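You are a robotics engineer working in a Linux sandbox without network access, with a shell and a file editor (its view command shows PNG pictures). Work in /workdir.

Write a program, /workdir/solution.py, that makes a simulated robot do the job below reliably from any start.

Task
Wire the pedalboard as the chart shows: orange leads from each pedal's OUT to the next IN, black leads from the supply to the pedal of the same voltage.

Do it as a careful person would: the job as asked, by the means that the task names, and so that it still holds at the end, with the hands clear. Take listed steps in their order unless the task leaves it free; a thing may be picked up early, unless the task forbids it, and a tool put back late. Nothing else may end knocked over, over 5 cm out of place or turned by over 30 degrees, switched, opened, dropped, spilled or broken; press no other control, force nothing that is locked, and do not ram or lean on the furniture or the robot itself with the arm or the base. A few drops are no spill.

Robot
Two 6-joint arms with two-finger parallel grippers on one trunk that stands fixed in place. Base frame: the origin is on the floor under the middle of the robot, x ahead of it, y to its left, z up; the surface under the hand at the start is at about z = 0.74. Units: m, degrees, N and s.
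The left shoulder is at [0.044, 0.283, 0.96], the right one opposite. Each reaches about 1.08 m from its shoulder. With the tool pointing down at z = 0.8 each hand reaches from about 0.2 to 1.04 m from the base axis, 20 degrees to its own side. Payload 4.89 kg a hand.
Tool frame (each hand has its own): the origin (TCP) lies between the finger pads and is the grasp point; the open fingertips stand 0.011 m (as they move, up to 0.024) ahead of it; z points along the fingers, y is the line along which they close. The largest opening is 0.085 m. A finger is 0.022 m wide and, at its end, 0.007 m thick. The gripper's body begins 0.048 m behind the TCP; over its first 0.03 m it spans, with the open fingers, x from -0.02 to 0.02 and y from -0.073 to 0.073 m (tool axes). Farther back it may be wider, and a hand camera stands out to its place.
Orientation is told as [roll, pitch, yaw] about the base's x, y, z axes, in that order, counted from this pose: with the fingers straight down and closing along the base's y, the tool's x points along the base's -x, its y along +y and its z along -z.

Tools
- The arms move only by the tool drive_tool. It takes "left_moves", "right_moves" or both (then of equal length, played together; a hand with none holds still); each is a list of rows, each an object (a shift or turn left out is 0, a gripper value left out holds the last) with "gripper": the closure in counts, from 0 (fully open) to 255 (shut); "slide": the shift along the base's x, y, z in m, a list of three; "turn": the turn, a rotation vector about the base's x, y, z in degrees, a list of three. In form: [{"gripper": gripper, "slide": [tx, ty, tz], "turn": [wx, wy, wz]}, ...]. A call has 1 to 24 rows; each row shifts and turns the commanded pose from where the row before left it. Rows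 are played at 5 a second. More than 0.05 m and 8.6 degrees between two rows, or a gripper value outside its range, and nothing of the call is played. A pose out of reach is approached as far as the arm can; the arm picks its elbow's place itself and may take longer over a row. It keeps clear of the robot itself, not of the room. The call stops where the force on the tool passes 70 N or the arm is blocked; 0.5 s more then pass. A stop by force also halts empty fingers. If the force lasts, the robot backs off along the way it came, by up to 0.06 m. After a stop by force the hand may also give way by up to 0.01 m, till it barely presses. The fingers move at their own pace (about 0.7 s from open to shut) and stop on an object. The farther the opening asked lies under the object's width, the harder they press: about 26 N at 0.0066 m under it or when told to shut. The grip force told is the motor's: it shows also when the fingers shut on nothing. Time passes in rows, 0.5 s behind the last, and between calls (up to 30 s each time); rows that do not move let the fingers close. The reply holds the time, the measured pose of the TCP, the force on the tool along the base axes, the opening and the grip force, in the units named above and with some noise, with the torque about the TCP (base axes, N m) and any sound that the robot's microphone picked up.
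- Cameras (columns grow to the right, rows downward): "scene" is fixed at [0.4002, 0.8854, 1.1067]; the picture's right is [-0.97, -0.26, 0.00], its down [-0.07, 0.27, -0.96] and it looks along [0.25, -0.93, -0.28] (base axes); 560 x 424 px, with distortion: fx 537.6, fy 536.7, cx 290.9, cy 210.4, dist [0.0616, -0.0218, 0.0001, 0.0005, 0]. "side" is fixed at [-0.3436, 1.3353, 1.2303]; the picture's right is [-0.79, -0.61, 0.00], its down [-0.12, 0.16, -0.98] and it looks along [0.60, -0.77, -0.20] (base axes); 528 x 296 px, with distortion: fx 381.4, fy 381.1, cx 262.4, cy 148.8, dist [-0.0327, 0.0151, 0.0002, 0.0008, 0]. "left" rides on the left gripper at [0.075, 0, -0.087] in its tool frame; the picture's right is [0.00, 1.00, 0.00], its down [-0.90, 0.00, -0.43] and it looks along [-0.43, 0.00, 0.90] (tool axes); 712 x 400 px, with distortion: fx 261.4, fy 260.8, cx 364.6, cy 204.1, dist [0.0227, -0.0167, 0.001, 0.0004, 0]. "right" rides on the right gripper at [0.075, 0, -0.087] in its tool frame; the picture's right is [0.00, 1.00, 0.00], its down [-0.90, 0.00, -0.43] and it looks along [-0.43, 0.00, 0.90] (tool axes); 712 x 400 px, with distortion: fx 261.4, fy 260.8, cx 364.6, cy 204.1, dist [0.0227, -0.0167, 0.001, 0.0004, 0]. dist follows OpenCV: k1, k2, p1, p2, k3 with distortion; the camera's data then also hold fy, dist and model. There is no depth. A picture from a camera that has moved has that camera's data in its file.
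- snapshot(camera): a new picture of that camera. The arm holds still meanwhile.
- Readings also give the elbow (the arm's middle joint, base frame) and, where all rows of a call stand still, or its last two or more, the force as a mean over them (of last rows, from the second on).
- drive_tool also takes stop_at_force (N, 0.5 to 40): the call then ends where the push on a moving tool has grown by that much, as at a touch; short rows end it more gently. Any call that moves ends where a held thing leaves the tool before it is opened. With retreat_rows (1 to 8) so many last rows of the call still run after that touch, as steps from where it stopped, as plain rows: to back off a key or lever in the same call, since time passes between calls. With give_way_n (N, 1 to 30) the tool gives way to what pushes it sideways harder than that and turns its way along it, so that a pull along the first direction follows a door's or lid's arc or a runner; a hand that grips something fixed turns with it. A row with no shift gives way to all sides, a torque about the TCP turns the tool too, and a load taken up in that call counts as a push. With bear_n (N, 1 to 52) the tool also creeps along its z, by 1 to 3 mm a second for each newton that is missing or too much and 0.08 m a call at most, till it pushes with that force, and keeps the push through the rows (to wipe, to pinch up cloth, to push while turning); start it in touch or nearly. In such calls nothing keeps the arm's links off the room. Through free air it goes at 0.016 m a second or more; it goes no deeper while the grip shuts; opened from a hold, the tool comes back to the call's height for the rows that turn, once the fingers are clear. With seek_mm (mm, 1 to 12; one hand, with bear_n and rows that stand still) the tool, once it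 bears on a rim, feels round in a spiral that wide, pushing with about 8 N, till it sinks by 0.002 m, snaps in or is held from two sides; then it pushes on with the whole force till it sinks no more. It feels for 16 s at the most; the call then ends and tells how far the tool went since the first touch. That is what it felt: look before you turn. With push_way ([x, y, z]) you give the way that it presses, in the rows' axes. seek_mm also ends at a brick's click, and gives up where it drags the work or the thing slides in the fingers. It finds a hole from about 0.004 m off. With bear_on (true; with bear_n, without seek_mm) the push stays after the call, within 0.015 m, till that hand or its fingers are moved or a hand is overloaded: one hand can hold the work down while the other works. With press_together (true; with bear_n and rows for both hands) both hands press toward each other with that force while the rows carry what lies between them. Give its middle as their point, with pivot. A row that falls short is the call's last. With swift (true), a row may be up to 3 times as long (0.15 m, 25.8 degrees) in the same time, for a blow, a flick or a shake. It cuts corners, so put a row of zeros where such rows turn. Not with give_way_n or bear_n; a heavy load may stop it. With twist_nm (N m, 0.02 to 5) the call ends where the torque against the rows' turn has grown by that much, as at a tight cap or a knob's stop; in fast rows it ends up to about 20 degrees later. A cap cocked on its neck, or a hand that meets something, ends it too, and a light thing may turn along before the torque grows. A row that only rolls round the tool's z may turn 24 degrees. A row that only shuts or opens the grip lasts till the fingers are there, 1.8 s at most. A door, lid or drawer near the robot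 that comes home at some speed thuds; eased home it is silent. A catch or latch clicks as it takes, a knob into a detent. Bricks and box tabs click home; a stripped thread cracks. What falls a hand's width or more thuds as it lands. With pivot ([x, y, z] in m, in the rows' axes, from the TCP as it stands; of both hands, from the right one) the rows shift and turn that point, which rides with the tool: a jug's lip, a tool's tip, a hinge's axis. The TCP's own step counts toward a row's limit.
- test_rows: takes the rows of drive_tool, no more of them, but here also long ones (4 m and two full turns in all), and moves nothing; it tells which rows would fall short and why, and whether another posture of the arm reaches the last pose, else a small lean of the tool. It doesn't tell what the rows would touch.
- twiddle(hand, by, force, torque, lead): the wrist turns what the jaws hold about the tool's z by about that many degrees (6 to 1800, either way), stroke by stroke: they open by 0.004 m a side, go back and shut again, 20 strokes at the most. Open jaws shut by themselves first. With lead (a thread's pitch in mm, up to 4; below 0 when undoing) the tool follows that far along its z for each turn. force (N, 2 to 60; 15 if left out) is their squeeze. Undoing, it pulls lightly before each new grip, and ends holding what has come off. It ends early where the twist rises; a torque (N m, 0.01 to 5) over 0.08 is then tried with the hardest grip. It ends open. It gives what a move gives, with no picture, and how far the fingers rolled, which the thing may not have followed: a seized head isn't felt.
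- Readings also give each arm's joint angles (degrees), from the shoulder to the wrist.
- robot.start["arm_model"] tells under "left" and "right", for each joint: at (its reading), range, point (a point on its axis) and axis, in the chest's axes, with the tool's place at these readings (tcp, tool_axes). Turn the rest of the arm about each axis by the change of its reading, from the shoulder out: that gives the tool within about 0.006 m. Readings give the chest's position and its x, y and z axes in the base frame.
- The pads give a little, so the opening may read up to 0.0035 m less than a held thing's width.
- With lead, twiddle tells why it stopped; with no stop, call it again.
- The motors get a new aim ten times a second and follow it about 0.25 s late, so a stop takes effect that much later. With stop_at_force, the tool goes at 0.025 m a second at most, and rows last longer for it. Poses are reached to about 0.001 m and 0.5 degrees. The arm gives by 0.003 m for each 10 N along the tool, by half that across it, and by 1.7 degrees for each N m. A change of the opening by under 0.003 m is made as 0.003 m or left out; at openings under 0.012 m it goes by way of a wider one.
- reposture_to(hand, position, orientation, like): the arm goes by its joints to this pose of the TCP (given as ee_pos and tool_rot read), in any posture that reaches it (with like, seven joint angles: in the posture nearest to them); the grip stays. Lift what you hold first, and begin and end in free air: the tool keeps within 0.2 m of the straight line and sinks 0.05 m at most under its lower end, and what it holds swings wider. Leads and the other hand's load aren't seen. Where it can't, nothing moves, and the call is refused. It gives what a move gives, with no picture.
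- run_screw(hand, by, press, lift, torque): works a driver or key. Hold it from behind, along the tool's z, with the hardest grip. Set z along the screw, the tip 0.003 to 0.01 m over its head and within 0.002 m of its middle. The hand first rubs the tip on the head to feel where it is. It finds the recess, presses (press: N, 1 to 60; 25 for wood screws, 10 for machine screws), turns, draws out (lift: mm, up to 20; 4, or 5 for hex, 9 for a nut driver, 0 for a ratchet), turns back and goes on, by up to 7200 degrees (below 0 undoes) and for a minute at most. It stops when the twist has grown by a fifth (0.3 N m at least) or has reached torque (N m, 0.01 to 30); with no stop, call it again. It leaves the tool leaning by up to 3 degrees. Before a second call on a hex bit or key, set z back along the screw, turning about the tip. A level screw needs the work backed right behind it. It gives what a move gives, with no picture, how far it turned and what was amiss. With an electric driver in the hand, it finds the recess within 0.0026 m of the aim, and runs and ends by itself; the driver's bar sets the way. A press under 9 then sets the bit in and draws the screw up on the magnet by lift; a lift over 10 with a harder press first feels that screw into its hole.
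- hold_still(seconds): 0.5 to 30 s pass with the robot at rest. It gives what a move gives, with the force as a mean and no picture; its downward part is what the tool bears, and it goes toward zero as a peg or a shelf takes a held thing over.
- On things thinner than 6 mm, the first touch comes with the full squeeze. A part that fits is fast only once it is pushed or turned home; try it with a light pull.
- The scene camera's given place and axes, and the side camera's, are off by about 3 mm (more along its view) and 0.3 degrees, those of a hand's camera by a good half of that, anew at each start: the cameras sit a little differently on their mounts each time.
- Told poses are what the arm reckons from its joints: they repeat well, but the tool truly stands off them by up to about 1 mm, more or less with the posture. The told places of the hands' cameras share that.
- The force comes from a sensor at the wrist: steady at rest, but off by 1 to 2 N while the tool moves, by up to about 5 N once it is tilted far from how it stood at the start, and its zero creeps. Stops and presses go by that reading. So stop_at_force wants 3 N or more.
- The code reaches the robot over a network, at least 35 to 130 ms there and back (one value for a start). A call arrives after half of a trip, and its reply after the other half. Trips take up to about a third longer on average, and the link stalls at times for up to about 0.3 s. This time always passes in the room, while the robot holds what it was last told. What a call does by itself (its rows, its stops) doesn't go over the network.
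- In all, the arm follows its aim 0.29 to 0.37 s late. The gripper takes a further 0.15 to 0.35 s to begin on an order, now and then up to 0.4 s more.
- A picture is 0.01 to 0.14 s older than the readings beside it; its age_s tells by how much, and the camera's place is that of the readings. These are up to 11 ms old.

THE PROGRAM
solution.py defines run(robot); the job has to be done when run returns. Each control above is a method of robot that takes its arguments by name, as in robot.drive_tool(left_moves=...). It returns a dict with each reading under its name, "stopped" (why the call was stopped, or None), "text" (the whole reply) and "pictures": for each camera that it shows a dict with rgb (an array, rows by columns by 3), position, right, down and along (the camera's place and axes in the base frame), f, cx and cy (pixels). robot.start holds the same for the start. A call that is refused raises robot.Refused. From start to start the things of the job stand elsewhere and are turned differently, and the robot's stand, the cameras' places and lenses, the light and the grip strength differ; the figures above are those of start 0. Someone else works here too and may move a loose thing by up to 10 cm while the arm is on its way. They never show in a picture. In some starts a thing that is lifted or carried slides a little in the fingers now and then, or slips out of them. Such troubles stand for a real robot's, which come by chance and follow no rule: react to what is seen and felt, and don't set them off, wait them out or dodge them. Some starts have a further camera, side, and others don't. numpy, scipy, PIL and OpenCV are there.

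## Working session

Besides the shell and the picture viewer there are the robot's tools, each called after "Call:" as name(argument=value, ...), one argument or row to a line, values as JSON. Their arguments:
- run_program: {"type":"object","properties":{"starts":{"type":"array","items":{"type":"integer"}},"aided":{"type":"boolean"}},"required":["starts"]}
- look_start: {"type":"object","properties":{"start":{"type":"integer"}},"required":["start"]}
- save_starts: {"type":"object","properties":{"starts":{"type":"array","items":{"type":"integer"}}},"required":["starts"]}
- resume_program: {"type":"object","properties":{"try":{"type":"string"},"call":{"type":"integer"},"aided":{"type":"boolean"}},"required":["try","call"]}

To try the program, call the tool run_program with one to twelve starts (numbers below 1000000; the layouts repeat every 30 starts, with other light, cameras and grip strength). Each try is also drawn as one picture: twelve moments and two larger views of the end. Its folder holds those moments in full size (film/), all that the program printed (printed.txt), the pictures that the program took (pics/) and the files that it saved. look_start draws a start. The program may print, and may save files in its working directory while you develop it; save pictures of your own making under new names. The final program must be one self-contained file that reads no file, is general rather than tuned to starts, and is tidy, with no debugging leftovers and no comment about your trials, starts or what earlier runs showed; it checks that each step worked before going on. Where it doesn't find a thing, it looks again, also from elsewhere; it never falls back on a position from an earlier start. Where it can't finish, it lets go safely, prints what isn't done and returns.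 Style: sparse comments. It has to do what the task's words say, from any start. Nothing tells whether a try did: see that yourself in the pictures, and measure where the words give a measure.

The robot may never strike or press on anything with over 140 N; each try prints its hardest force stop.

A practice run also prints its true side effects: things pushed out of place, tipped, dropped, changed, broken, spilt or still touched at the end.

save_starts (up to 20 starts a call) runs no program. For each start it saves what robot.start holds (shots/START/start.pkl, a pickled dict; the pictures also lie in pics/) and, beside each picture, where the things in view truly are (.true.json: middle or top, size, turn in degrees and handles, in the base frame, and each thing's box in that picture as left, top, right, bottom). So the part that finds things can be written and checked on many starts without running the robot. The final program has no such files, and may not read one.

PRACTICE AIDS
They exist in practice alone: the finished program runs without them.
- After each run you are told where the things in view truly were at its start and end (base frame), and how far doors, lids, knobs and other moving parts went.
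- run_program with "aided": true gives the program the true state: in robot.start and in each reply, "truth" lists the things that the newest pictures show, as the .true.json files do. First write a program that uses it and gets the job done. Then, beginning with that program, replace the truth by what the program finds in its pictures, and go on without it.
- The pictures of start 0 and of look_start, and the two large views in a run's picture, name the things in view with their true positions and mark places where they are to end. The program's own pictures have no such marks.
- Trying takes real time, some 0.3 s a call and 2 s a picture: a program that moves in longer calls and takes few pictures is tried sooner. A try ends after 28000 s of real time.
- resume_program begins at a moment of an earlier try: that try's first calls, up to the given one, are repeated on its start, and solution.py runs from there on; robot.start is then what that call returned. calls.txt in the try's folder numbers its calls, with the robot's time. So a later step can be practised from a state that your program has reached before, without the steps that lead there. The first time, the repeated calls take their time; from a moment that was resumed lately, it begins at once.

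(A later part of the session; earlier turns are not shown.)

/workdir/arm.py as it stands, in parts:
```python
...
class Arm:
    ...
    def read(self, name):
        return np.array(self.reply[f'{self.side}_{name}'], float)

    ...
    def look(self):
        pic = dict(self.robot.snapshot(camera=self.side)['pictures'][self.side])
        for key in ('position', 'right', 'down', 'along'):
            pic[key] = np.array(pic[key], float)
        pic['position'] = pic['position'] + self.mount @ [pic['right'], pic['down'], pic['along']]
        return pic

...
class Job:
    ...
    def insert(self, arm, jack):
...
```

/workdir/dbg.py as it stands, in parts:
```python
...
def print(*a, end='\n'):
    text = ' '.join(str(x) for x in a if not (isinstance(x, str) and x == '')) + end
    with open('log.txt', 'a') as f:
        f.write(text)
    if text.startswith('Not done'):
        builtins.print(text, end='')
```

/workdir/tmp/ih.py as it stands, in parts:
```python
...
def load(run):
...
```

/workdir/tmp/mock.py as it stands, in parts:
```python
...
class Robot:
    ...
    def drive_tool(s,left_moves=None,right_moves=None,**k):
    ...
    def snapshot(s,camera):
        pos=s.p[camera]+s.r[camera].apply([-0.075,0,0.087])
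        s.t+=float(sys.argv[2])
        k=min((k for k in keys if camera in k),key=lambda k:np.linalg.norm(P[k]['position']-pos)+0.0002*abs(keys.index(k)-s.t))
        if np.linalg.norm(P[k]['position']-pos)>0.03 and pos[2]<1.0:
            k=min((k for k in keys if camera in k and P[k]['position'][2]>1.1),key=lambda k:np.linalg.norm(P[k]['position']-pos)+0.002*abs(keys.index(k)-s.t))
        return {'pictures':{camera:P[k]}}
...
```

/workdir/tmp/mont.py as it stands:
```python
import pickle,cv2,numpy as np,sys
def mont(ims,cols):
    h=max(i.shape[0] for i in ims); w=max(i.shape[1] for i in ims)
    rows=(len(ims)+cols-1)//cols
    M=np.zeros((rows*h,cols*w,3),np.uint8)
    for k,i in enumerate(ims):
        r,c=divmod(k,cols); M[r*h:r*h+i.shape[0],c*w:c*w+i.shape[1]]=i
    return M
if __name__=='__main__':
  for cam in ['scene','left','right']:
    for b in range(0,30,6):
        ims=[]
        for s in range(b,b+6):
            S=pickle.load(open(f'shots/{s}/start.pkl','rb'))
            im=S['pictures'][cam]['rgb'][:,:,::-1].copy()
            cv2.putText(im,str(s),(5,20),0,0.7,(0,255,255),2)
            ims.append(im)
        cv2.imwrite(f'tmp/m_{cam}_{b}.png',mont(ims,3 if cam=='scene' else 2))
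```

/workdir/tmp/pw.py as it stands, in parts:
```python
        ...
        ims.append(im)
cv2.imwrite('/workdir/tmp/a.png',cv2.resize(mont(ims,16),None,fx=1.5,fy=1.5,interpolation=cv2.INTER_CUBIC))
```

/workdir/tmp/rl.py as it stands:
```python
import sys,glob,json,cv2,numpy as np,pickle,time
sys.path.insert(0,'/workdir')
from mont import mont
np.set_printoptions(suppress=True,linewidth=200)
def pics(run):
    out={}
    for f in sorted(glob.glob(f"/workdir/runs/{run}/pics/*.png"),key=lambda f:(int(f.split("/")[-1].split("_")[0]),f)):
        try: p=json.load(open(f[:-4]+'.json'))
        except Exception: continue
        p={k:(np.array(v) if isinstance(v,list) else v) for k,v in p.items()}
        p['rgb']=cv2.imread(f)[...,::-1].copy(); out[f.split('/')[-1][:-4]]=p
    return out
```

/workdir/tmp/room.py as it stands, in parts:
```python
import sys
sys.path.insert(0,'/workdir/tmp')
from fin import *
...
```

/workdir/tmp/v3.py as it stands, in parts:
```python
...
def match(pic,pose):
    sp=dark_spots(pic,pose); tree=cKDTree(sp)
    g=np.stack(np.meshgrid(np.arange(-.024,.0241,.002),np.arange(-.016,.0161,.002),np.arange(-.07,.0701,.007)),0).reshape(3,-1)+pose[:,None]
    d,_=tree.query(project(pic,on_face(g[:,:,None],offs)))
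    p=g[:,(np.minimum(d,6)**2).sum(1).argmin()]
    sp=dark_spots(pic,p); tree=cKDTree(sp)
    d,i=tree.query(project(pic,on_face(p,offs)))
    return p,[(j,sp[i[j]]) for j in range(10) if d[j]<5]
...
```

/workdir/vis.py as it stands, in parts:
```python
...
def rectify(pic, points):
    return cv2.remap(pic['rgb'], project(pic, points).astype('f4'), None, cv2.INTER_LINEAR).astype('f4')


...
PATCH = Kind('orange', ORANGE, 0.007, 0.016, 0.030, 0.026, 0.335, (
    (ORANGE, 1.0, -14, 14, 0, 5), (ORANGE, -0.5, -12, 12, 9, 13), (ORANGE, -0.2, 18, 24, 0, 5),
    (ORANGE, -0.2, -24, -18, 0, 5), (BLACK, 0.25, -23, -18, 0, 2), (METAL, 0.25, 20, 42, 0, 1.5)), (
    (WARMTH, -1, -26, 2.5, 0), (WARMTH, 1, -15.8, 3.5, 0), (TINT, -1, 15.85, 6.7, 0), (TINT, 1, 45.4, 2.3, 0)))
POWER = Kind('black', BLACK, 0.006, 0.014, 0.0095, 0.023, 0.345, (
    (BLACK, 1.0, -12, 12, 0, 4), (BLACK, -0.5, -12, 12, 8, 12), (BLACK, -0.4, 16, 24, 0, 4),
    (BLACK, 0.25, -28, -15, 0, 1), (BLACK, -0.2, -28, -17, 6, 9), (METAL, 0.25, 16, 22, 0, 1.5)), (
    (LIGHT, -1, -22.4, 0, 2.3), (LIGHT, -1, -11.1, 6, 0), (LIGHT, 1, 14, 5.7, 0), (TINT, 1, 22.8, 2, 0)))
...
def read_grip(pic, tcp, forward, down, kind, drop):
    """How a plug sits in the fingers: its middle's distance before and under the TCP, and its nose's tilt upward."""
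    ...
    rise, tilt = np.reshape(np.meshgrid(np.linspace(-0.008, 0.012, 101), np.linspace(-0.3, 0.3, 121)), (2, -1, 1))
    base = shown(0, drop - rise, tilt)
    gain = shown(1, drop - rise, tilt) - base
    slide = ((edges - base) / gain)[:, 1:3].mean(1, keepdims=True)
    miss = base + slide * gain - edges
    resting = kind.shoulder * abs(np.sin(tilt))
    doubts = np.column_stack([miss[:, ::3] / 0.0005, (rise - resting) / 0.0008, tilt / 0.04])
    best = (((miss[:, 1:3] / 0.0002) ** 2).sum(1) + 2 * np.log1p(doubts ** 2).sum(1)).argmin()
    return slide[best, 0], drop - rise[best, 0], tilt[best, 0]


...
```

Call:
resume_program(
  try="023_start96",
  call=662,
)

```text
start 96: the program ran to its end; ended at 1214 s after 18 calls; force stops 0; side effects: none; picture: runs/029_start96/film.png
truly, at the start (base frame, m): patch lead middle [0.745, 0.209, 0.743]; patch plug middle [0.714, 0.324, 0.747], turned 171.0 degrees; patch plug middle [0.756, 0.327, 0.747], turned 173.0 degrees; patch lead middle [0.671, -0.16, 0.743]; patch plug middle [0.653, -0.048, 0.747], turned 14.0 degrees; patch plug middle [0.695, -0.048, 0.747], turned 83.0 degrees; patch lead middle [0.671, -0.35, 0.745]; patch plug middle [0.655, -0.232, 0.747], turned -122.0 degrees; patch plug middle [0.697, -0.234, 0.747], turned 38.0 degrees; power lead middle [0.595, 0.198, 0.743]; power plug middle [0.545, 0.295, 0.746], turned 43.0 degrees; power plug middle [0.585, 0.306, 0.746], turned 22.0 degrees; power lead middle [0.608, -0.064, 0.743]; power plug middle [0.567, 0.037, 0.746], turned 38.0 degrees; power plug middle [0.608, 0.045, 0.746], turned 28.0 degrees; power lead middle [0.643, -0.341, 0.742]
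truly, at the end (base frame, m): patch lead middle [0.703, 0.063, 0.791]; patch plug middle [0.757, 0.138, 0.776], turned -94.0 degrees; patch plug middle [0.754, 0.095, 0.776], turned -95.0 degrees; patch lead middle [0.636, -0.031, 0.757]; patch plug middle [0.749, 0.033, 0.776], turned 84.0 degrees; patch plug middle [0.738, -0.117, 0.776], turned 83.0 degrees; patch lead middle [0.616, -0.204, 0.76]; patch plug middle [0.733, -0.179, 0.776], turned 40.0 degrees; patch plug middle [0.728, -0.247, 0.776], turned 85.0 degrees; power lead middle [0.64, 0.119, 0.753]; power plug middle [0.54, 0.154, 0.746], turned 62.0 degrees; power plug middle [0.55, 0.131, 0.746], turned 48.0 degrees; power lead middle [0.642, 0.009, 0.767]; power plug middle [0.744, 0.064, 0.776], turned -103.0 degrees; power plug middle [0.734, -0.072, 0.776], turned 85.0 degrees; power lead middle [0.629, -0.088, 0.758]
1202.1 [0.7396, 0.0639, 0.7964] [-3.7, 1.2, -2.0] 0.0116 None
1203.6 [0.741, 0.0635, 0.7969] [-2.7, 0.9, -0.6] 0.0217 None
1205.1 [0.7406, 0.0637, 0.9009] [-1.4, 1.3, -2.6] 0.0217 None
1206.3 [0.741, 0.0643, 0.9155] [-2.2, 2.8, -6.2] 0.0213 None
1207.4 [0.7412, 0.0634, 0.9345] [-0.3, 0.1, -0.3] 0.0217 None
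1208.6 [0.7411, 0.0634, 0.95] [-0.2, 0.6, 0.4] 0.0217 None
1209.7 [0.7412, 0.0636, 0.9659] [-0.3, 0.6, -0.1] 0.0217 None
1210.9 [0.7412, 0.0632, 0.9817] [-0.3, 1.4, 0.0] 0.0217 None
1212.0 [0.7412, 0.0634, 0.9981] [-0.1, 0.9, 0.3] 0.0217 None
1213.1 [0.741, 0.0635, 1.014] [-0.4, 0.5, 0.2] 0.0217 None
1214.2 [0.7413, 0.0634, 1.03] [-1.0, 1.0, 0.3] 0.0217 None
```

```bash
cd /workdir && cat tmp/aim.py | head -40; grep -o "hole [^ ]* [^ ]* BLOCKED [^F]*F \[[^]]*\] at \[[^]]*\]" runs/023_*/log.txt | cut -c1-170
```

```text
import re,glob,sys,numpy as np
np.set_printoptions(suppress=True,linewidth=200,precision=2)
OR={'0.137','0.181','-0.075','0.075','-0.137','-0.206'}
rows=[]
for d in sorted(glob.glob(f'/workdir/runs/{sys.argv[1]}*')):
    t=open(d+'/log.txt').read()
    yaw=float(re.findall(r'[-0-9.]+',t)[2])
    for l in t.split('\n'):
        m=re.match(r'(first|second) (\S+).* ([lr])@',l)
        if not m or ' in ' not in l or 'BLOCKED' in l: continue
        g=re.search(r'grip (\S+),(\S+),(\S+) hole (\[.*?\]) in (\S+):(\S+) (\S+):(\S+) max (\d+) F \[(.*?)\] at \[(.*?)\]',l)
        if not g: continue
        h=eval(g[4]); h=h[0] if h else [np.nan,np.nan]
        F=np.array(g[10].split(),float); at=np.array(g[11].split(),float)
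        rows.append((int(d.split('start')[1]),m[2] in OR,m[3]=='l',float(g[3]),*h,float(g[9]),F[1]-F[0]*yaw,F[2],*at,float(m[2]),yaw))
R=np.array(rows,float)
print('start n orange left | tilt holeL holeV max Fy Fz atL atV')
for o in (1,0):
    for a in (1,0):
        r=R[(R[:,1]==o)&(R[:,2]==a)]
        print(o,a,len(r),np.nanmean(r[:,3:11],0),np.nanstd(r[:,3:11],0))
for s in np.unique(R[:,0]):
    print(int(s),*[np.nanmean(R[(R[:,0]==s)&(R[:,2]==a)][:,[4,5,7,8,9,10]],0) for a in (1,0)],R[R[:,0]==s][0,-1])
runs/023_start61/log.txt:hole [[-0.8, -1.6]] BLOCKED 14:-6 17:4 17:17 17:23 F [-22.   1.   3.] at [-0.5  0.3]
runs/023_start61/log.txt:hole [[-0.8, -1.6]] BLOCKED 1:1 F [-1. -0. -1.] at [-0.1 -0.4]
runs/023_start61/log.txt:hole [[-0.8, -1.6]] BLOCKED 2:1 F [-1. -1.  1.] at [0.3 0.1]
runs/023_start61/log.txt:hole [[0.4, -0.0]] BLOCKED 1:2 F [-2.  0. -0.] at [ 0.4 -1. ]
runs/023_start61/log.txt:hole [[0.4, -0.0]] BLOCKED 3:0 F [-0. -1. -1.] at [-0.  -1.7]
runs/023_start61/log.txt:hole [[0.4, -0.0]] BLOCKED 2:2 F [-2.  1.  3.] at [-0.2  0.1]
runs/023_start62/log.txt:hole [[-1.2, -2.4]] BLOCKED -0:-0 F [ 0.  1. -1.] at [-0.1 -0.1]
runs/023_start62/log.txt:hole [[-0.8, -0.0]] BLOCKED 13:-0 13:13 F [-13.  -1.   4.] at [ 0.1 -0.3]
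runs/023_start62/log.txt:hole [[-0.8, 0.4]] BLOCKED 5:-0 7:1 11:0 13:11 13:20 F [-20.   0.   3.] at [-0.1 -1.5]
runs/023_start62/log.txt:hole [[-0.4, -0.0]] BLOCKED 1:0 F [-0.  0.  0.] at [0.1 0.4]
runs/023_start68/log.txt:hole [[-0.4, 1.6]] BLOCKED 19:-2 20:15 21:21 22:23 F [-23.   1.   4.] at [-0.   1.2]
runs/023_start68/log.txt:hole [[-0.8, 1.6]] BLOCKED 15:-5 16:5 18:10 19:17 21:18 22:24 F [-24.   3.   2.] at [ 0.3 -1.2]
runs/023_start68/log.txt:hole [[-0.8, 2.0]] BLOCKED 3:-0 3:7 F [-7.  1.  2.] at [-0.4  0.2]
runs/023_start75/log.txt:hole [[-0.0, -0.4]] BLOCKED 2:0 F [-0. -1. -2.] at [ 0.1 -0.1]
runs/023_start96/log.txt:hole [[-0.4, -0.0]] BLOCKED 2:-0 F [ 0.  0. -0.] at [-0.  -0.5]
runs/023_start96/log.txt:hole [[-0.4, -0.0]] BLOCKED 12:-5 14:7 16:6 17:17 19:16 21:18 25:16 28:15 30:20 33:19 F [-18.   5.  -0.] at [ 2.8 -2. ]
runs/023_start96/log.txt:hole [[-0.8, -0.4]] BLOCKED 2:1 F [-1.  1.  0.] at [0.3 0.1]
runs/023_start96/log.txt:hole [[-0.8, -0.0]] BLOCKED 2:0 F [ 0.  1. -1.] at [ 0.3 -0.8]
runs/023_start96/log.txt:hole [[-0.8, -0.4]] BLOCKED 1:0 F [-0. -0. -0.] at [-0.2  0.5]
runs/023_start96/log.txt:hole [[-0.0, -0.8]] BLOCKED -4:-0 -2:4 -1:12 -1:18 F [-18.   0.  -1.] at [ 0.1 -2.2]
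```

```bash
cd /workdir && cat > tmp/blk.py <<'E'
import sys
sys.path.insert(0,'/workdir/tmp')
from rl import *
ims=[]
for d in sorted(glob.glob(f'/workdir/runs/{sys.argv[1]}_start*')):
    run=d.split('/')[-1]
    P=pics(run)
    for n,p in P.items():
        if 'scene' in n or 'side' in n: continue
        z=p['position'][2]-0.74
        if 0.135<z<0.152 and abs(p['along'][2]+0.9)<0.1:
            im=(255*(p['rgb'][...,::-1]/255)**0.6).astype('u1')
            cx=int(p['cx'])
            im=cv2.resize(im[215:345,cx-45:cx+45],None,fx=2.6,fy=2.6,interpolation=cv2.INTER_CUBIC)
            cv2.putText(im,run[-2:]+' '+n,(5,18),0,0.55,(0,255,255),2); ims.append(im)
print(len(ims))
cv2.imwrite('/workdir/tmp/a.png',mont(ims[:28],7))
E
python3 tmp/blk.py 023
```

```text
19
```

View /workdir/tmp/a.png

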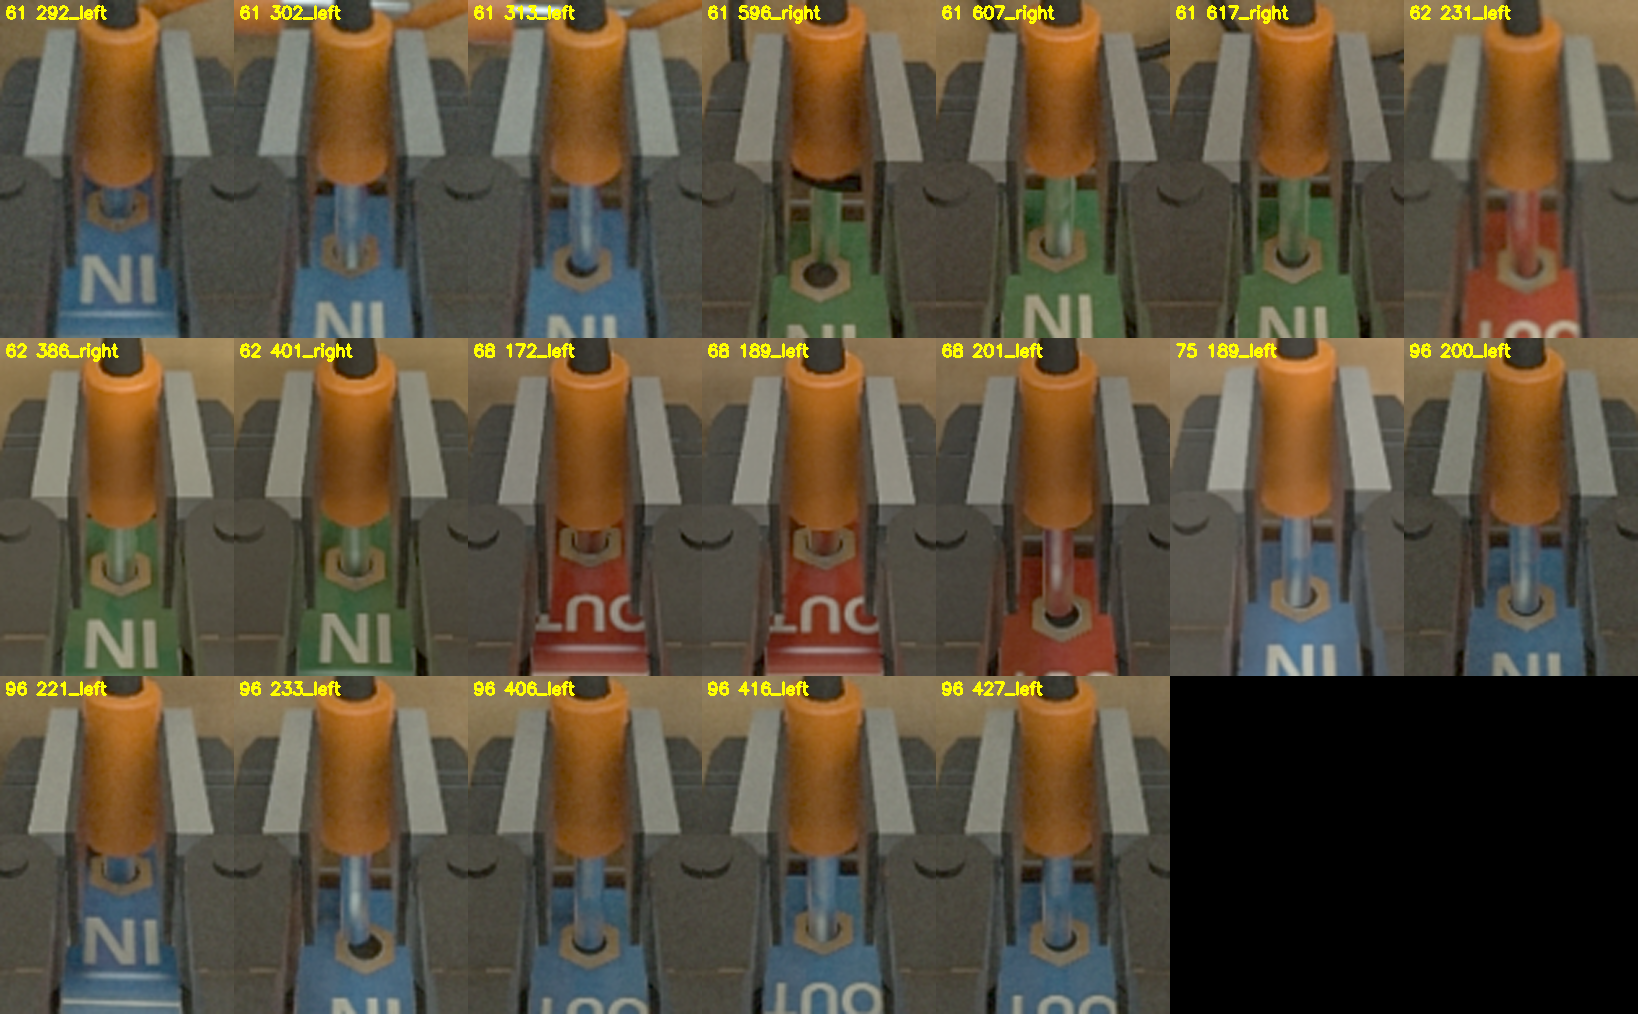

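```bash
cd /workdir && cat > tmp/callof.py <<'E'
import sys,glob
# call number of a picture
run,pic=sys.argv[1],int(sys.argv[2])
nums=sorted(int(f.split('/')[-1].split('_')[0]) for f in glob.glob(f'/workdir/runs/{run}/pics/*.png'))
nums=[n for n in nums if n>0]
snaps=[l.split() for l in open(f'/workdir/runs/{run}/calls.txt') if 'snapshot' in l]
print(len(nums),len(snaps),snaps[nums.index(pic)])
E
python3 tmp/callof.py 023_start96 406; python3 tmp/callof.py 023_start96 200; python3 tmp/callof.py 023_start75 189;python3 tmp/callof.py 023_start62 386; python3 tmp/callof.py 023_start68 172
cat > solution.py <<'E'
import numpy as np
def run(robot):
    def show(r):
        print(r['clock'], r['left_ee_pos'], r['left_tool_rot'], r['left_ft_force'], r['left_wrist_torque'], 'STOP' * bool(r['stopped']), 'snap' * ('snap' in r['text']))
        return r
    r = show(robot.start)
    yaw = np.radians(r['left_tool_rot'][2])
    way = np.array([np.cos(yaw), np.sin(yaw), 0])
    for i in range(10):
        r = show(robot.drive_tool(left_moves=[{'slide': (0.001 * way).tolist()}, {}]))
        if i % 3 == 2:
            robot.snapshot(camera='left')
        if r['left_ft_force'][0] < -16:
            break
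    robot.snapshot(camera='left')
E
```

```text
182 182 ['361', '668.8', 's', 'snapshot']
182 182 ['168', '328.5', 's', 'snapshot']
142 142 ['157', '282.9', 's', 'snapshot']
154 154 ['341', '604.1', 's', 'snapshot']
132 132 ['143', '245.6', 's', 'snapshot']
```

Call:
resume_program(
  try="023_start96",
  call=361,
)

```text
start 96: the program ran to its end; ended at 680 s after 14 calls; force stops 0; side effects: patch lead2 a is still touched; picture: runs/030_start96/film.png
truly, at the start (base frame, m): patch lead middle [0.745, 0.209, 0.743]; patch plug middle [0.714, 0.324, 0.747], turned 171.0 degrees; patch plug middle [0.756, 0.327, 0.747], turned 173.0 degrees; patch lead middle [0.671, -0.16, 0.743]; patch plug middle [0.653, -0.048, 0.747], turned 14.0 degrees; patch plug middle [0.695, -0.048, 0.747], turned 83.0 degrees; patch lead middle [0.671, -0.35, 0.745]; patch plug middle [0.655, -0.232, 0.747], turned -122.0 degrees; patch plug middle [0.697, -0.234, 0.747], turned 38.0 degrees; power lead middle [0.595, 0.198, 0.743]; power plug middle [0.545, 0.295, 0.746], turned 43.0 degrees; power plug middle [0.585, 0.306, 0.746], turned 22.0 degrees; power lead middle [0.608, -0.064, 0.743]; power plug middle [0.567, 0.037, 0.746], turned 38.0 degrees; power plug middle [0.608, 0.045, 0.746], turned 28.0 degrees; power lead middle [0.643, -0.341, 0.742]
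truly, at the end (base frame, m): patch lead middle [0.652, 0.105, 0.767]; patch plug middle [0.756, 0.139, 0.776], turned -95.0 degrees; patch plug middle [0.753, 0.096, 0.776], turned -95.0 degrees; patch lead middle [0.558, 0.065, 0.763]; patch plug middle [0.729, 0.035, 0.776], turned 88.0 degrees; patch plug middle [0.482, -0.051, 0.747], turned 10.0 degrees; patch lead middle [0.668, -0.349, 0.743]; patch plug middle [0.669, -0.234, 0.747], turned 0.0 degrees; patch plug middle [0.697, -0.234, 0.747], turned 8.0 degrees; power lead middle [0.534, 0.127, 0.744]; power plug middle [0.475, 0.206, 0.746], turned 21.0 degrees; power plug middle [0.446, 0.173, 0.746], turned 33.0 degrees; power lead middle [0.452, -0.058, 0.742]; power plug middle [0.412, 0.046, 0.746], turned 19.0 degrees; power plug middle [0.489, 0.05, 0.746], turned 173.0 degrees; power lead middle [0.366, -0.304, 0.743]
668.8 [0.7096, 0.0357, 0.7951] [0.0, 2.5, -4.6] [-0.5, 0.4, -0.2] [-0.07, -0.03, -0.03]  
669.9 [0.7104, 0.0352, 0.7953] [0.3, 2.2, -4.5] [-2.7, 1.1, 1.3] [-0.02, 0.0, -0.01]  
671.0 [0.7106, 0.0352, 0.7955] [0.3, 2.2, -4.4] [-5.0, 2.2, 3.0] [-0.02, -0.04, 0.03]  
672.1 [0.7127, 0.0353, 0.7954] [0.2, 2.0, -4.6] [-1.7, 0.1, 2.7] [-0.05, -0.11, -0.05]  
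673.3 [0.7138, 0.0352, 0.7953] [0.3, 2.1, -4.5] [-1.9, 0.9, 2.6] [-0.04, -0.07, -0.02]  
674.4 [0.7138, 0.0352, 0.7953] [0.3, 2.1, -4.5] [-2.1, 1.0, 2.9] [-0.05, -0.11, -0.01]  
675.5 [0.7147, 0.035, 0.7951] [0.3, 2.0, -4.5] [-2.2, 1.1, 3.3] [-0.03, -0.09, -0.01]  
676.6 [0.7159, 0.0349, 0.7951] [0.3, 2.0, -4.5] [-2.3, 1.2, 3.3] [-0.04, -0.1, 0.0]  
677.8 [0.7168, 0.0347, 0.7952] [0.3, 2.1, -4.5] [-0.5, 0.5, 0.0] [-0.08, -0.03, -0.03]  
678.9 [0.7175, 0.0348, 0.795] [0.3, 2.1, -4.4] [-3.3, 2.1, 2.1] [-0.05, -0.08, 0.03]  
680.0 [0.719, 0.0345, 0.7953] [0.3, 2.2, -4.4] [-4.4, 2.4, 2.5] [-0.04, -0.05, 0.04]
```

Call:
resume_program(
  try="023_start75",
  call=157,
)

```text
start 75: the program ran to its end; ended at 295 s after 14 calls; force stops 0; side effects: patch lead1 b is still touched; picture: runs/031_start75/film.png
truly, at the start (base frame, m): patch lead middle [0.639, 0.25, 0.743]; patch plug middle [0.665, 0.365, 0.747], turned -17.0 degrees; patch plug middle [0.704, 0.351, 0.747], turned -6.0 degrees; patch lead middle [0.636, -0.056, 0.743]; patch plug middle [0.609, 0.06, 0.747], turned 11.0 degrees; patch plug middle [0.651, 0.062, 0.747], turned 147.0 degrees; patch lead middle [0.639, -0.347, 0.745]; patch plug middle [0.605, -0.233, 0.747], turned -172.0 degrees; patch plug middle [0.646, -0.228, 0.747], turned -173.0 degrees; power lead middle [0.423, 0.189, 0.743]; power plug middle [0.409, 0.297, 0.746], turned 23.0 degrees; power plug middle [0.451, 0.294, 0.746], turned 2.0 degrees; power lead middle [0.454, -0.072, 0.743]; power plug middle [0.474, 0.035, 0.746], turned 5.0 degrees; power plug middle [0.513, 0.02, 0.746], turned -16.0 degrees; power lead middle [0.573, -0.322, 0.743]
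truly, at the end (base frame, m): patch lead middle [0.527, 0.196, 0.756]; patch plug middle [0.589, 0.328, 0.747], turned -39.0 degrees; patch plug middle [0.659, 0.141, 0.776], turned -90.0 degrees; patch lead middle [0.636, -0.056, 0.743]; patch plug middle [0.609, 0.06, 0.747], turned 11.0 degrees; patch plug middle [0.651, 0.062, 0.747], turned 147.0 degrees; patch lead middle [0.639, -0.347, 0.743]; patch plug middle [0.605, -0.233, 0.747], turned -172.0 degrees; patch plug middle [0.646, -0.228, 0.747], turned -173.0 degrees; power lead middle [0.375, 0.186, 0.743]; power plug middle [0.487, 0.197, 0.746], turned 100.0 degrees; power plug middle [0.358, 0.298, 0.746], turned 13.0 degrees; power lead middle [0.362, -0.074, 0.743]; power plug middle [0.367, 0.039, 0.746], turned 1.0 degrees; power plug middle [0.41, 0.019, 0.746], turned 144.0 degrees; power lead middle [0.396, -0.294, 0.743]
282.9 [0.6406, 0.1398, 0.7947] [-0.3, 1.2, 2.0] [0.4, -0.7, -0.7] [0.1, 0.05, 0.0]  
284.1 [0.6407, 0.1397, 0.7946] [-0.2, 1.3, 2.2] [-1.8, 1.7, -0.3] [0.1, -0.01, 0.09]  
285.3 [0.6419, 0.1401, 0.7945] [-0.2, 1.3, 2.2] [-1.3, 1.4, -0.7] [0.16, 0.02, 0.08]  
286.4 [0.6433, 0.1402, 0.7945] [-0.2, 1.3, 2.2] [-0.9, 2.1, -1.1] [0.11, 0.0, 0.1]  
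287.6 [0.6441, 0.1403, 0.7946] [-0.2, 1.3, 2.2] [-0.7, 2.4, -0.6] [0.05, 0.02, 0.09]  
288.7 [0.6452, 0.1401, 0.7945] [-0.1, 1.3, 2.3] [-0.6, 2.8, -0.2] [0.09, 0.07, 0.12]  
289.8 [0.646, 0.1403, 0.7944] [-0.1, 1.3, 2.3] [-1.0, 2.8, -0.2] [0.11, 0.04, 0.11]  
291.0 [0.6475, 0.1403, 0.7946] [-0.1, 1.3, 2.3] [-2.0, 3.7, -0.8] [0.05, 0.09, 0.16]  
292.1 [0.6477, 0.1404, 0.7946] [-0.1, 1.3, 2.3] [-2.9, 4.0, 0.0] [0.01, 0.06, 0.15]  
293.2 [0.6488, 0.1404, 0.7948] [-0.1, 1.3, 2.3] [-3.6, 4.3, 0.9] [0.04, 0.12, 0.16]  
294.4 [0.6499, 0.1404, 0.7946] [-0.1, 1.4, 2.3] [-3.6, 3.6, 0.2] [0.1, 0.1, 0.15]
```

```bash
cd /workdir && cat > solution.py <<'E'
import numpy as np
S = 'right'
def run(robot):
    def show(r, tag=''):
        print(tag, (np.array(r[S + '_ee_pos']) - robot.start[S + '_ee_pos']).round(4) * 1000, r[S + '_tool_rot'], r[S + '_ft_force'], r[S + '_wrist_torque'], 'STOP' * bool(r['stopped']), 'snap' * ('snap' in r['text']))
        return r
    r = show(robot.start)
    yaw = np.radians(r[S + '_tool_rot'][2])
    way = np.array([np.cos(yaw), np.sin(yaw), 0])
    def step(v, tag):
        return show(robot.drive_tool(**{S + '_moves': [{'slide': (np.array(v) / 1000).tolist()}, {}]}), tag)
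    for i in range(3):
        r = step([0, 0, 1], 'up')
    for i in range(3):
        r = step([0, 0, -1], 'down')
    for i in range(12):
        r = step(1.5 * way, 'in')
        if r[S + '_ft_force'][0] < -18:
            break
    robot.snapshot(camera=S)
E
```

```text
(no output)
```

Call:
resume_program(
  try="023_start62",
  call=341,
)

```text
start 62: the program ran to its end; ended at 613 s after 9 calls; force stops 0; side effects: patch lead3 b is still touched; picture: runs/032_start62/film.png
truly, at the start (base frame, m): patch lead middle [0.572, 0.066, 0.743]; patch plug middle [0.541, 0.156, 0.747], turned 27.0 degrees; patch plug middle [0.582, 0.166, 0.747], turned 178.0 degrees; patch lead middle [0.541, -0.105, 0.745]; patch plug middle [0.547, 0.016, 0.747], turned 139.0 degrees; patch plug middle [0.588, 0.003, 0.747], turned 123.0 degrees; patch lead middle [0.581, -0.364, 0.743]; patch plug middle [0.552, -0.248, 0.747], turned 13.0 degrees; patch plug middle [0.594, -0.245, 0.747], turned 146.0 degrees; power lead middle [0.463, 0.192, 0.743]; power plug middle [0.489, 0.297, 0.746], turned 2.0 degrees; power plug middle [0.527, 0.28, 0.746], turned -19.0 degrees; power lead middle [0.513, -0.136, 0.742]; power plug middle [0.438, -0.056, 0.746], turned -154.0 degrees; power plug middle [0.473, -0.035, 0.746], turned -174.0 degrees; power lead middle [0.465, -0.331, 0.743]
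truly, at the end (base frame, m): patch lead middle [0.549, 0.112, 0.76]; patch plug middle [0.644, 0.117, 0.776], turned -91.0 degrees; patch plug middle [0.642, 0.073, 0.776], turned 70.0 degrees; patch lead middle [0.527, -0.059, 0.76]; patch plug middle [0.639, 0.011, 0.776], turned -93.0 degrees; patch plug middle [0.633, -0.139, 0.776], turned 89.0 degrees; patch lead middle [0.483, -0.236, 0.756]; patch plug middle [0.587, -0.179, 0.747], turned -81.0 degrees; patch plug middle [0.608, -0.269, 0.778], turned 175.0 degrees; power lead middle [0.328, 0.203, 0.743]; power plug middle [0.34, 0.314, 0.746], turned -1.0 degrees; power plug middle [0.382, 0.295, 0.746], turned 83.0 degrees; power lead middle [0.288, -0.095, 0.743]; power plug middle [0.297, 0.003, 0.746], turned -16.0 degrees; power plug middle [0.326, 0.013, 0.746], turned 160.0 degrees; power lead middle [0.353, -0.33, 0.743]
 [0. 0. 0.] [-0.1, 0.7, -2.6] [-13.1, -1.2, 3.7] [0.03, 0.05, -0.06]  
up [0. 0. 0.] [-0.1, 0.8, -2.6] [-11.8, -1.1, 1.2] [0.03, 0.1, -0.04]  
up [0.1 0.  0.1] [-0.1, 1.0, -2.5] [-10.9, -0.8, -1.1] [0.01, 0.16, -0.05]  
up [0.1 0.  0.2] [-0.1, 1.1, -2.5] [-10.1, -0.6, -3.6] [0.01, 0.21, -0.02]  
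down [0.1 0.  0.2] [-0.1, 1.1, -2.5] [-11.2, -0.9, -1.4] [0.03, 0.17, -0.05]  
down [0.1 0.  0.1] [-0.1, 0.9, -2.5] [-11.9, -0.9, 0.8] [0.02, 0.11, -0.03]  
down [0.2 0.  0. ] [-0.1, 0.7, -2.6] [-12.2, -1.0, 3.1] [0.01, 0.11, -0.06]  
in [0.3 0.  0. ] [-0.2, 0.8, -2.6] [-15.6, -2.1, 4.2] [-0.03, 0.05, -0.08]  
in [0.4 0.  0.1] [-0.1, 0.9, -2.6] [-19.5, -1.2, 5.0] [-0.04, 0.07, -0.08]
```

```bash
cd /workdir && grep -n "13:13" runs/023_start62/log.txt; grep -n "22:23" runs/023_start68/log.txt;  grep -n "17:23" runs/023_start61/log.txt; cat > solution.py <<'E'
import numpy as np
S = 'right'
def run(robot):
    def show(r, tag=''):
        print(tag, (np.array(r[S + '_ee_pos']) - robot.start[S + '_ee_pos']).round(4) * 1000, r[S + '_tool_rot'], r[S + '_ft_force'], r[S + '_wrist_torque'], 'STOP' * bool(r['stopped']), 'snap' * ('snap' in r['text']))
        return r
    r = show(robot.start)
    yaw = np.radians(r[S + '_tool_rot'][2])
    way = np.array([np.cos(yaw), np.sin(yaw), 0])
    def step(v, tag, turn=(0, 0, 0)):
        return show(robot.drive_tool(**{S + '_moves': [{'slide': (np.array(v) / 1000).tolist(), 'turn': list(turn)}, {}]}), tag)
    for i in range(4):
        r = step(-2 * way, 'back')
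    for i in range(14):
        r = step(1.5 * way, 'in')
        if r[S + '_ft_force'][0] < -12:
            break
    for t in (2, 2, -4, -2, -2, 4):
        step([0, 0, 0], f'pitch{t}', (0, t, 0))
    for t in (2, -4, 2):
        step([0, 0, 0], f'yaw{t}', (0, 0, t))
    robot.snapshot(camera=S)
E
```

```text
16:first -0.206 [-14.  11.] r@-25,21,-49 c0.0 grip 2.5,-1.4,0.0 hole [[-0.8, -0.0]] BLOCKED 13:-0 13:13 F [-13.  -1.   4.] at [ 0.1 -0.3] grip 1.7,-0.4,-1.1 hole [[-0.8, 0.4]] BLOCKED 5:-0 7:1 11:0 13:11 13:20 F [-20.   0.   3.] at [-0.1 -1.5] grip -0.5,2.0,-6.9 hole [[-0.4, -0.0]] BLOCKED 1:0 F [-0.  0.  0.] at [0.1 0.4] SETBACK the plug would not go in -> [-24.  13.]
8:second 0.181 l@34,11,65 c0.0 grip 0.8,0.2,1.4 hole [[-0.4, 1.6]] BLOCKED 19:-2 20:15 21:21 22:23 F [-23.   1.   4.] at [-0.   1.2] grip 0.6,0.2,1.4 hole [[-0.8, 1.6]] BLOCKED 15:-5 16:5 18:10 19:17 21:18 22:24 F [-24.   3.   2.] at [ 0.3 -1.2] grip 0.6,0.0,0.6 hole [[-0.8, 2.0]] BLOCKED 3:-0 3:7 F [-7.  1.  2.] at [-0.4  0.2] SETBACK the plug would not go in -> [24. 10.]
14:first 0.137 [25. 11.] l@28,35,-163 c0.0 grip 1.4,-0.2,0.3 hole [[-0.8, -1.6]] BLOCKED 14:-6 17:4 17:17 17:23 F [-22.   1.   3.] at [-0.5  0.3] grip 1.0,0.4,-2.3 hole [[-0.8, -1.6]] BLOCKED 1:1 F [-1. -0. -1.] at [-0.1 -0.4] grip 2.5,-1.8,0.0 hole [[-0.8, -1.6]] BLOCKED 2:1 F [-1. -1.  1.] at [0.3 0.1] SETBACK the plug would not go in -> [ 8. 14.]
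```

Call:
resume_program(
  try="023_start62",
  call=341,
)

```text
start 62: the program ran to its end; ended at 624 s after 19 calls; force stops 0; side effects: patch lead3 b is still touched; picture: runs/033_start62/film.png
truly, at the start (base frame, m): patch lead middle [0.572, 0.066, 0.743]; patch plug middle [0.541, 0.156, 0.747], turned 27.0 degrees; patch plug middle [0.582, 0.166, 0.747], turned 178.0 degrees; patch lead middle [0.541, -0.105, 0.745]; patch plug middle [0.547, 0.016, 0.747], turned 139.0 degrees; patch plug middle [0.588, 0.003, 0.747], turned 123.0 degrees; patch lead middle [0.581, -0.364, 0.743]; patch plug middle [0.552, -0.248, 0.747], turned 13.0 degrees; patch plug middle [0.594, -0.245, 0.747], turned 146.0 degrees; power lead middle [0.463, 0.192, 0.743]; power plug middle [0.489, 0.297, 0.746], turned 2.0 degrees; power plug middle [0.527, 0.28, 0.746], turned -19.0 degrees; power lead middle [0.513, -0.136, 0.742]; power plug middle [0.438, -0.056, 0.746], turned -154.0 degrees; power plug middle [0.473, -0.035, 0.746], turned -174.0 degrees; power lead middle [0.465, -0.331, 0.743]
truly, at the end (base frame, m): patch lead middle [0.549, 0.112, 0.76]; patch plug middle [0.644, 0.117, 0.776], turned -90.0 degrees; patch plug middle [0.642, 0.073, 0.776], turned 69.0 degrees; patch lead middle [0.526, -0.059, 0.76]; patch plug middle [0.639, 0.011, 0.776], turned -89.0 degrees; patch plug middle [0.633, -0.139, 0.776], turned 88.0 degrees; patch lead middle [0.484, -0.236, 0.755]; patch plug middle [0.587, -0.179, 0.747], turned -81.0 degrees; patch plug middle [0.61, -0.269, 0.777], turned 160.0 degrees; power lead middle [0.328, 0.203, 0.743]; power plug middle [0.34, 0.314, 0.746], turned -1.0 degrees; power plug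 middle [0.382, 0.295, 0.746], turned 83.0 degrees; power lead middle [0.288, -0.095, 0.743]; power plug middle [0.297, 0.003, 0.746], turned -16.0 degrees; power plug middle [0.326, 0.013, 0.746], turned 160.0 degrees; power lead middle [0.353, -0.33, 0.743]
 [0. 0. 0.] [-0.1, 0.7, -2.6] [-13.1, -1.2, 3.7] [0.03, 0.05, -0.06]  
back [-0.1  0.  -0.2] [-0.1, 0.5, -2.6] [-6.5, -0.7, 1.8] [0.02, 0.03, -0.07]  
back [-0.1  0.  -0.3] [-0.1, 0.4, -2.6] [-2.8, -1.8, 0.8] [0.02, -0.02, -0.05]  
back [-0.3  0.  -0.4] [-0.1, 0.1, -2.6] [3.9, -1.5, -0.9] [-0.01, -0.05, -0.05]  
back [-3.5  0.3 -0.1] [-0.1, 0.2, -2.6] [0.8, -1.5, 0.7] [0.06, 0.02, -0.04]  
in [-3.   0.3  0. ] [-0.1, 0.3, -2.6] [-1.7, -2.3, 0.9] [-0.02, 0.0, -0.08]  
in [-0.8  0.  -0.2] [-0.1, 0.3, -2.6] [-0.3, -1.4, -0.6] [0.02, 0.06, -0.04]  
in [-0.7  0.   0. ] [-0.1, 0.5, -2.5] [-7.1, -1.4, 1.9] [0.04, 0.0, -0.04]  
in [-0.4  0.1  0. ] [-0.1, 0.6, -2.6] [-8.8, -2.3, 2.1] [-0.01, 0.04, -0.08]  
in [0.1 0.1 0.1] [-0.1, 0.7, -2.6] [-12.6, -1.5, 3.1] [-0.01, 0.04, -0.07]  
pitch2 [0.6 0.  0.6] [-0.1, 2.0, -2.6] [-11.3, -0.1, 2.9] [0.0, -0.16, -0.03]  
pitch2 [1.3 0.1 0.4] [-0.2, 3.9, -2.6] [-10.5, -2.6, 1.6] [-0.03, -0.16, -0.03]  
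pitch-4 [ 1.4 -0.1 -1.6] [0.0, 0.6, -2.5] [-6.4, -1.9, -1.1] [0.02, 0.15, -0.06]  
pitch-2 [ 1.5  0.2 -2.6] [0.0, -0.9, -2.7] [-6.0, -1.8, -4.6] [0.01, 0.29, -0.06]  
pitch-2 [ 1.1 -0.1 -4.2] [0.1, -2.9, -2.5] [-6.4, -1.6, -6.6] [0.04, 0.39, -0.06]  
pitch4 [ 2.2  0.1 -1.6] [-0.3, 0.6, -2.6] [-3.9, -0.8, -3.1] [0.08, 0.17, -0.01]  
yaw2 [ 2.3 -1.2 -1.5] [-0.2, 0.5, -0.9] [-5.8, -3.9, -0.8] [-0.01, 0.09, -0.19]  
yaw-4 [ 2.3  0.6 -1.6] [0.2, 0.5, -3.9] [-3.2, 0.9, -3.6] [0.13, 0.16, 0.15]  
yaw2 [ 2.3 -0.2 -1.5] [0.0, 0.4, -2.4] [-3.4, -1.7, -1.4] [0.1, 0.07, -0.06]
```

```bash
cd /workdir && python3 - <<'E'
import glob,re,collections
OR={'0.137','0.181','-0.075','0.075','-0.137','-0.206'}
rows=[]
for f in sorted(glob.glob('runs/01[7-9]*/log.txt')+glob.glob('runs/02[0-3]*/log.txt')):
    for l in open(f):
        m=re.match(r'(first|second) (\S+)',l)
        if not m or m[2] not in OR: continue
        for k,part in enumerate(l.split(' grip ')[1:]):
            g=[float(x) for x in part.split()[0].split(',')]
            o=re.search(r'( in .*?max \d+|BLOCKED[^F]*)',part)
            z=re.search(r'F \[(.*?)\] at \[(.*?)\]',part)
            rows.append((g,k,f[5:16],o[1] if o else '-', z[0] if z else ''))
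print(len(rows))
for g,k,f,o,z in sorted(rows,key=lambda r:r[0][1]):
    if g[1]<-0.3 or g[1]>0.7 or abs(g[2])>2.5: print(g,k,f,o[:50],z)
E
```

```text
194
[2.5, -1.8, 0.0] 2 023_start61 BLOCKED 2:1  F [-1. -1.  1.] at [0.3 0.1]
[2.5, -1.4, 0.0] 0 023_start62 BLOCKED 13:-0 13:13  F [-13.  -1.   4.] at [ 0.1 -0.3]
[1.7, -0.4, -1.1] 1 023_start62 BLOCKED 5:-0 7:1 11:0 13:11 13:20  F [-20.   0.   3.] at [-0.1 -1.5]
[-2.4, 0.4, -2.9] 1 017_start64 BLOCKED 12:1 12:14  
[-0.8, 0.6, 2.6] 1 017_start44 BLOCKED 1:-0  
[0.6, 0.8, 2.3] 1 017_start42  in 3:-0 30:13 max 17 F [-7.1 -0.5 -1.1] at [ 1.3 -1.8]
[-0.0, 0.8, 3.4] 0 023_start61 BLOCKED 1:2  F [-2.  0. -0.] at [ 0.4 -1. ]
[-0.1, 1.0, 3.4] 0 017_start56 BLOCKED 1:1  
[-1.0, 1.0, -3.2] 2 023_start61 BLOCKED 2:2  F [-2.  1.  3.] at [-0.2  0.1]
[-0.4, 1.0, -4.3] 0 023_start77  in 18:-1 28:10 max 13 F [-4.6 -0.5  0.1] at [-0.7  0.3]
[-0.7, 1.2, -4.0] 0 023_start61  in 19:-2 29:9 max 12 F [-3.4  0.6 -0.6] at [-0.2 -0.5]
[-0.0, 1.4, -5.7] 0 017_start69  in 15:-6 32:13 max 16 F [-7.1  0.1 -1.3] at [ 0.9 -1.3]
[-1.3, 1.6, 5.7] 0 017_start53 BLOCKED 0:1  
[-0.8, 1.8, -6.6] 0 017_start67  in 13:-2 30:10 max 15 F [-6.6  0.6 -1.6] at [ 1.1 -0.3]
[-0.5, 1.8, -6.3] 0 023_start62  in 20:-1 30:9 max 12 F [-3.3  0.4 -1.7] at [-0.5 -0.5]
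[-1.6, 1.8, -7.7] 0 023_start70  in 19:-1 30:14 max 16 F [-6.2 -0.3 -2. ] at [ 0.2 -0.2]
[-1.4, 1.8, -6.3] 0 023_start96  in 19:-2 31:11 max 19 F [-6.6  0.8 -0.7] at [ 0.4 -0.9]
[-0.9, 2.0, -7.2] 0 017_start64  in 18:-2 28:9 max 11 F [-4.5  2.  -2. ] at [ 1.3 -0.4]
[-1.3, 2.0, -7.4] 0 017_start67 BLOCKED 1:-0  
[-0.5, 2.0, -6.9] 2 023_start62 BLOCKED 1:0  F [-0.  0.  0.] at [0.1 0.4]
[-1.6, 2.0, -7.7] 0 023_start70  in 19:-2 29:9 max 11 F [-3.6  0.1 -1.8] at [ 0.4 -0.2]
[-3.9, 2.2, -7.2] 0 017_start53  in 13:-3 30:12 max 15 F [-6.7  0.6 -1.2] at [ 1.3 -0.5]
[-1.0, 2.2, -7.7] 0 017_start66  in 19:-2 30:9 max 12 F [-5.1 -1.5 -1.6] at [-0.2 -0.4]
[-1.3, 2.2, -7.7] 1 017_start67 BLOCKED 2:1  
[0.1, 2.2, -7.4] 0 023_start96  in 18:1 35:13 max 16 F [-4.9  0.8 -1.7] at [ 0.7 -0.9]
[-1.6, 2.4, -8.9] 2 017_start67 BLOCKED 1:0  
[-2.2, 2.4, -8.6] 0 023_start61  in 19:-1 30:15 max 18 F [-7.3  1.2 -0.7] at [-0.2 -0.6]
```

```bash
cd /workdir && cat > tmp/rg.py <<'E'
import sys,re
sys.path.insert(0,'/workdir/tmp')
from rl import *
import vis, importlib
from vis import *
out=[]
for d in sorted(glob.glob('/workdir/runs/023_start*')):
    run=d.split('/')[-1]
    t=open(d+'/log.txt').read()
    mounts=eval(t.split('\n')[0].split(') ')[1])
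    P=pics(run)
    OR={'0.137','0.181','-0.075','0.075','-0.137','-0.206'}
    reads=[]
    for l in t.split('\n'):
        m=re.match(r'(first|second|blind first) ?(\S+)',l)
        for part in l.split(' grip ')[1:]:
            reads.append((m[2] in OR,[float(x) for x in part.split()[0].split(',')], 'c0.0' in l))
    S=[]
    for n,p in P.items():
        if 'scene' in n or 'side' in n: continue
        z=p['position'][2]-0.74
        if 0.158<z<0.168 and abs(p['along'][2]+0.9)<0.02: S.append((n,p))
    if len(S)!=len(reads): print(run,len(S),len(reads)); continue
    for (n,p),(o,g,free) in zip(S,reads):
        A=np.array([p['right'],p['down'],p['along']])
        zt=-0.43*p['down']+0.9*p['along']; zt/=np.linalg.norm(zt)
        xt=np.cross(p['right'],zt)
        tcp=p['position']-0.075*xt+0.087*zt
        q=dict(p); q['position']=p['position']+np.array(mounts[0 if 'left' in n else 1])@A
        kind=PATCH if o else POWER
        drop=0.0243+(0.0012 if free else 0.0035)-kind.radius
        out.append((run,n,kind.name,g,q,tcp,-xt,zt,drop))
pickle.dump(out,open('/workdir/tmp/rg.pkl','wb')); print(len(out))
E
python3 tmp/rg.py; cat > tmp/rg2.py <<'E'
import sys,pickle
sys.path.insert(0,'/workdir')
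from vis import *
for run,n,k,g,q,tcp,f,d,drop in pickle.load(open('/workdir/tmp/rg.pkl','rb')):
    s,dep,t=read_grip(q,tcp,f,d,PATCH if k=='orange' else POWER,drop)
    new=np.array([s*1e3,(drop-dep)*1e3,np.degrees(t)]).round(1)
    if abs(new[2]-g[2])>1.5 or g[1]<-0.3 or new[1]<-0.3: print(run,n,k,g,new)
E
python3 tmp/rg2.py
```

```text
166
023_start60 226_left orange [-0.4, 0.0, 0.0] [-0.1  0.6 -1.7]
023_start61 307_left orange [2.5, -1.8, 0.0] [ 2.2 -2.   0. ]
023_start62 380_right orange [2.5, -1.4, 0.0] [ 1.8 -0.4  0. ]
023_start62 392_right orange [1.7, -0.4, -1.1] [ 1.8 -0.4 -0.3]
023_start63 352_right orange [-1.0, -0.2, -0.3] [-1.7 -0.4 -0.3]
023_start73 311_left orange [-1.2, 0.0, 0.0] [-0.3 -0.4 -0.3]
023_start79 409_right orange [-0.4, -0.2, 0.0] [-0.4 -0.4  0. ]
023_start79 471_right black [-4.9, 2.6, -10.6] [-12.3   4.2 -16.6]
```

```bash
cd /workdir && cat > tmp/rg3.py <<'E'
import sys,pickle
sys.path.insert(0,'/workdir')
from vis import *
import vis, inspect
from mont import mont
src=inspect.getsource(vis.read_grip).replace("return slide[best, 0], drop - rise[best, 0], tilt[best, 0]","return edges, miss[best], slide[best, 0], rise[best, 0], tilt[best, 0]")
ns=dict(vars(vis)); exec(src,ns)
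ims=[]
for run,n,k,g,q,tcp,f,d,drop in pickle.load(open('/workdir/tmp/rg.pkl','rb')):
    if k=='orange' and (run[-2:],n[:3]) in [('61','307'),('62','380'),('62','392'),('62','406'),('61','296'),('61','284'),('60','226')] or (k=='orange' and g[2]<-6 and run[-2:] in('62','61')):
        e,m,s,r,t=ns['read_grip'](q,tcp,f,d,PATCH,drop)
        print(run,n,g,(e*1e3).round(1),(m*1e3).round(1),round(s*1e3,1),round(r*1e3,1),round(np.degrees(t),1))
        along=np.arange(-0.04,0.06,0.0002); side=np.arange(-0.012,0.012,0.0002)
        im=rectify(q,tcp+drop*d+along[:,None,None]*f+side[None,:,None]*q['right'])
        im=(255*(im[...,::-1]/255)**0.6).astype('u1').copy()
        for x in e: cv2.line(im,(0,int((x+0.04)/0.0002)),(25,int((x+0.04)/0.0002)),(0,255,0),1)
        cv2.putText(im,run[-2:]+' '+n[:3],(5,18),0,0.55,(0,255,255),2); ims.append(cv2.resize(im,None,fx=1.5,fy=1.5))
cv2.imwrite('/workdir/tmp/a.png',mont(ims,9))
E
python3 tmp/rg3.py
```

```text
023_start60 226_left [-0.4, 0.0, 0.0] [-24.1 -13.2  22.3  47. ] [-0.   0.1 -0.1  0.1] -0.1 0.6 -1.7
023_start61 307_left [2.5, -1.8, 0.0] [-23.3 -12.5  22.3  48.3] [-0.2 -0.2  0.2 -0.3] 2.2 -2.0 0.0
023_start61 546_right [-2.2, 2.4, -8.6] [-22.9 -11.9  20.9  40.8] [ 0.1 -0.   0.   0.1] -2.0 2.6 -8.9
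023_start62 380_right [2.5, -1.4, 0.0] [-23.  -11.9  23.4  49.8] [-0.1 -0.2  0.2 -0.3] 1.8 -0.4 0.0
023_start62 392_right [1.7, -0.4, -1.1] [-23.1 -11.9  23.4  50.4] [-0.  -0.2  0.2 -1.2] 1.8 -0.4 -0.3
023_start62 406_right [-0.5, 2.0, -6.9] [-22.2 -11.2  22.7  44.2] [ 0.1  0.  -0.   0.1] -0.3 2.0 -6.3
023_start62 504_right [-0.5, 1.8, -6.3] [-22.7 -11.5  22.7  44.2] [ 0.3  0.1 -0.1  0.3] -0.4 2.0 -6.0
```

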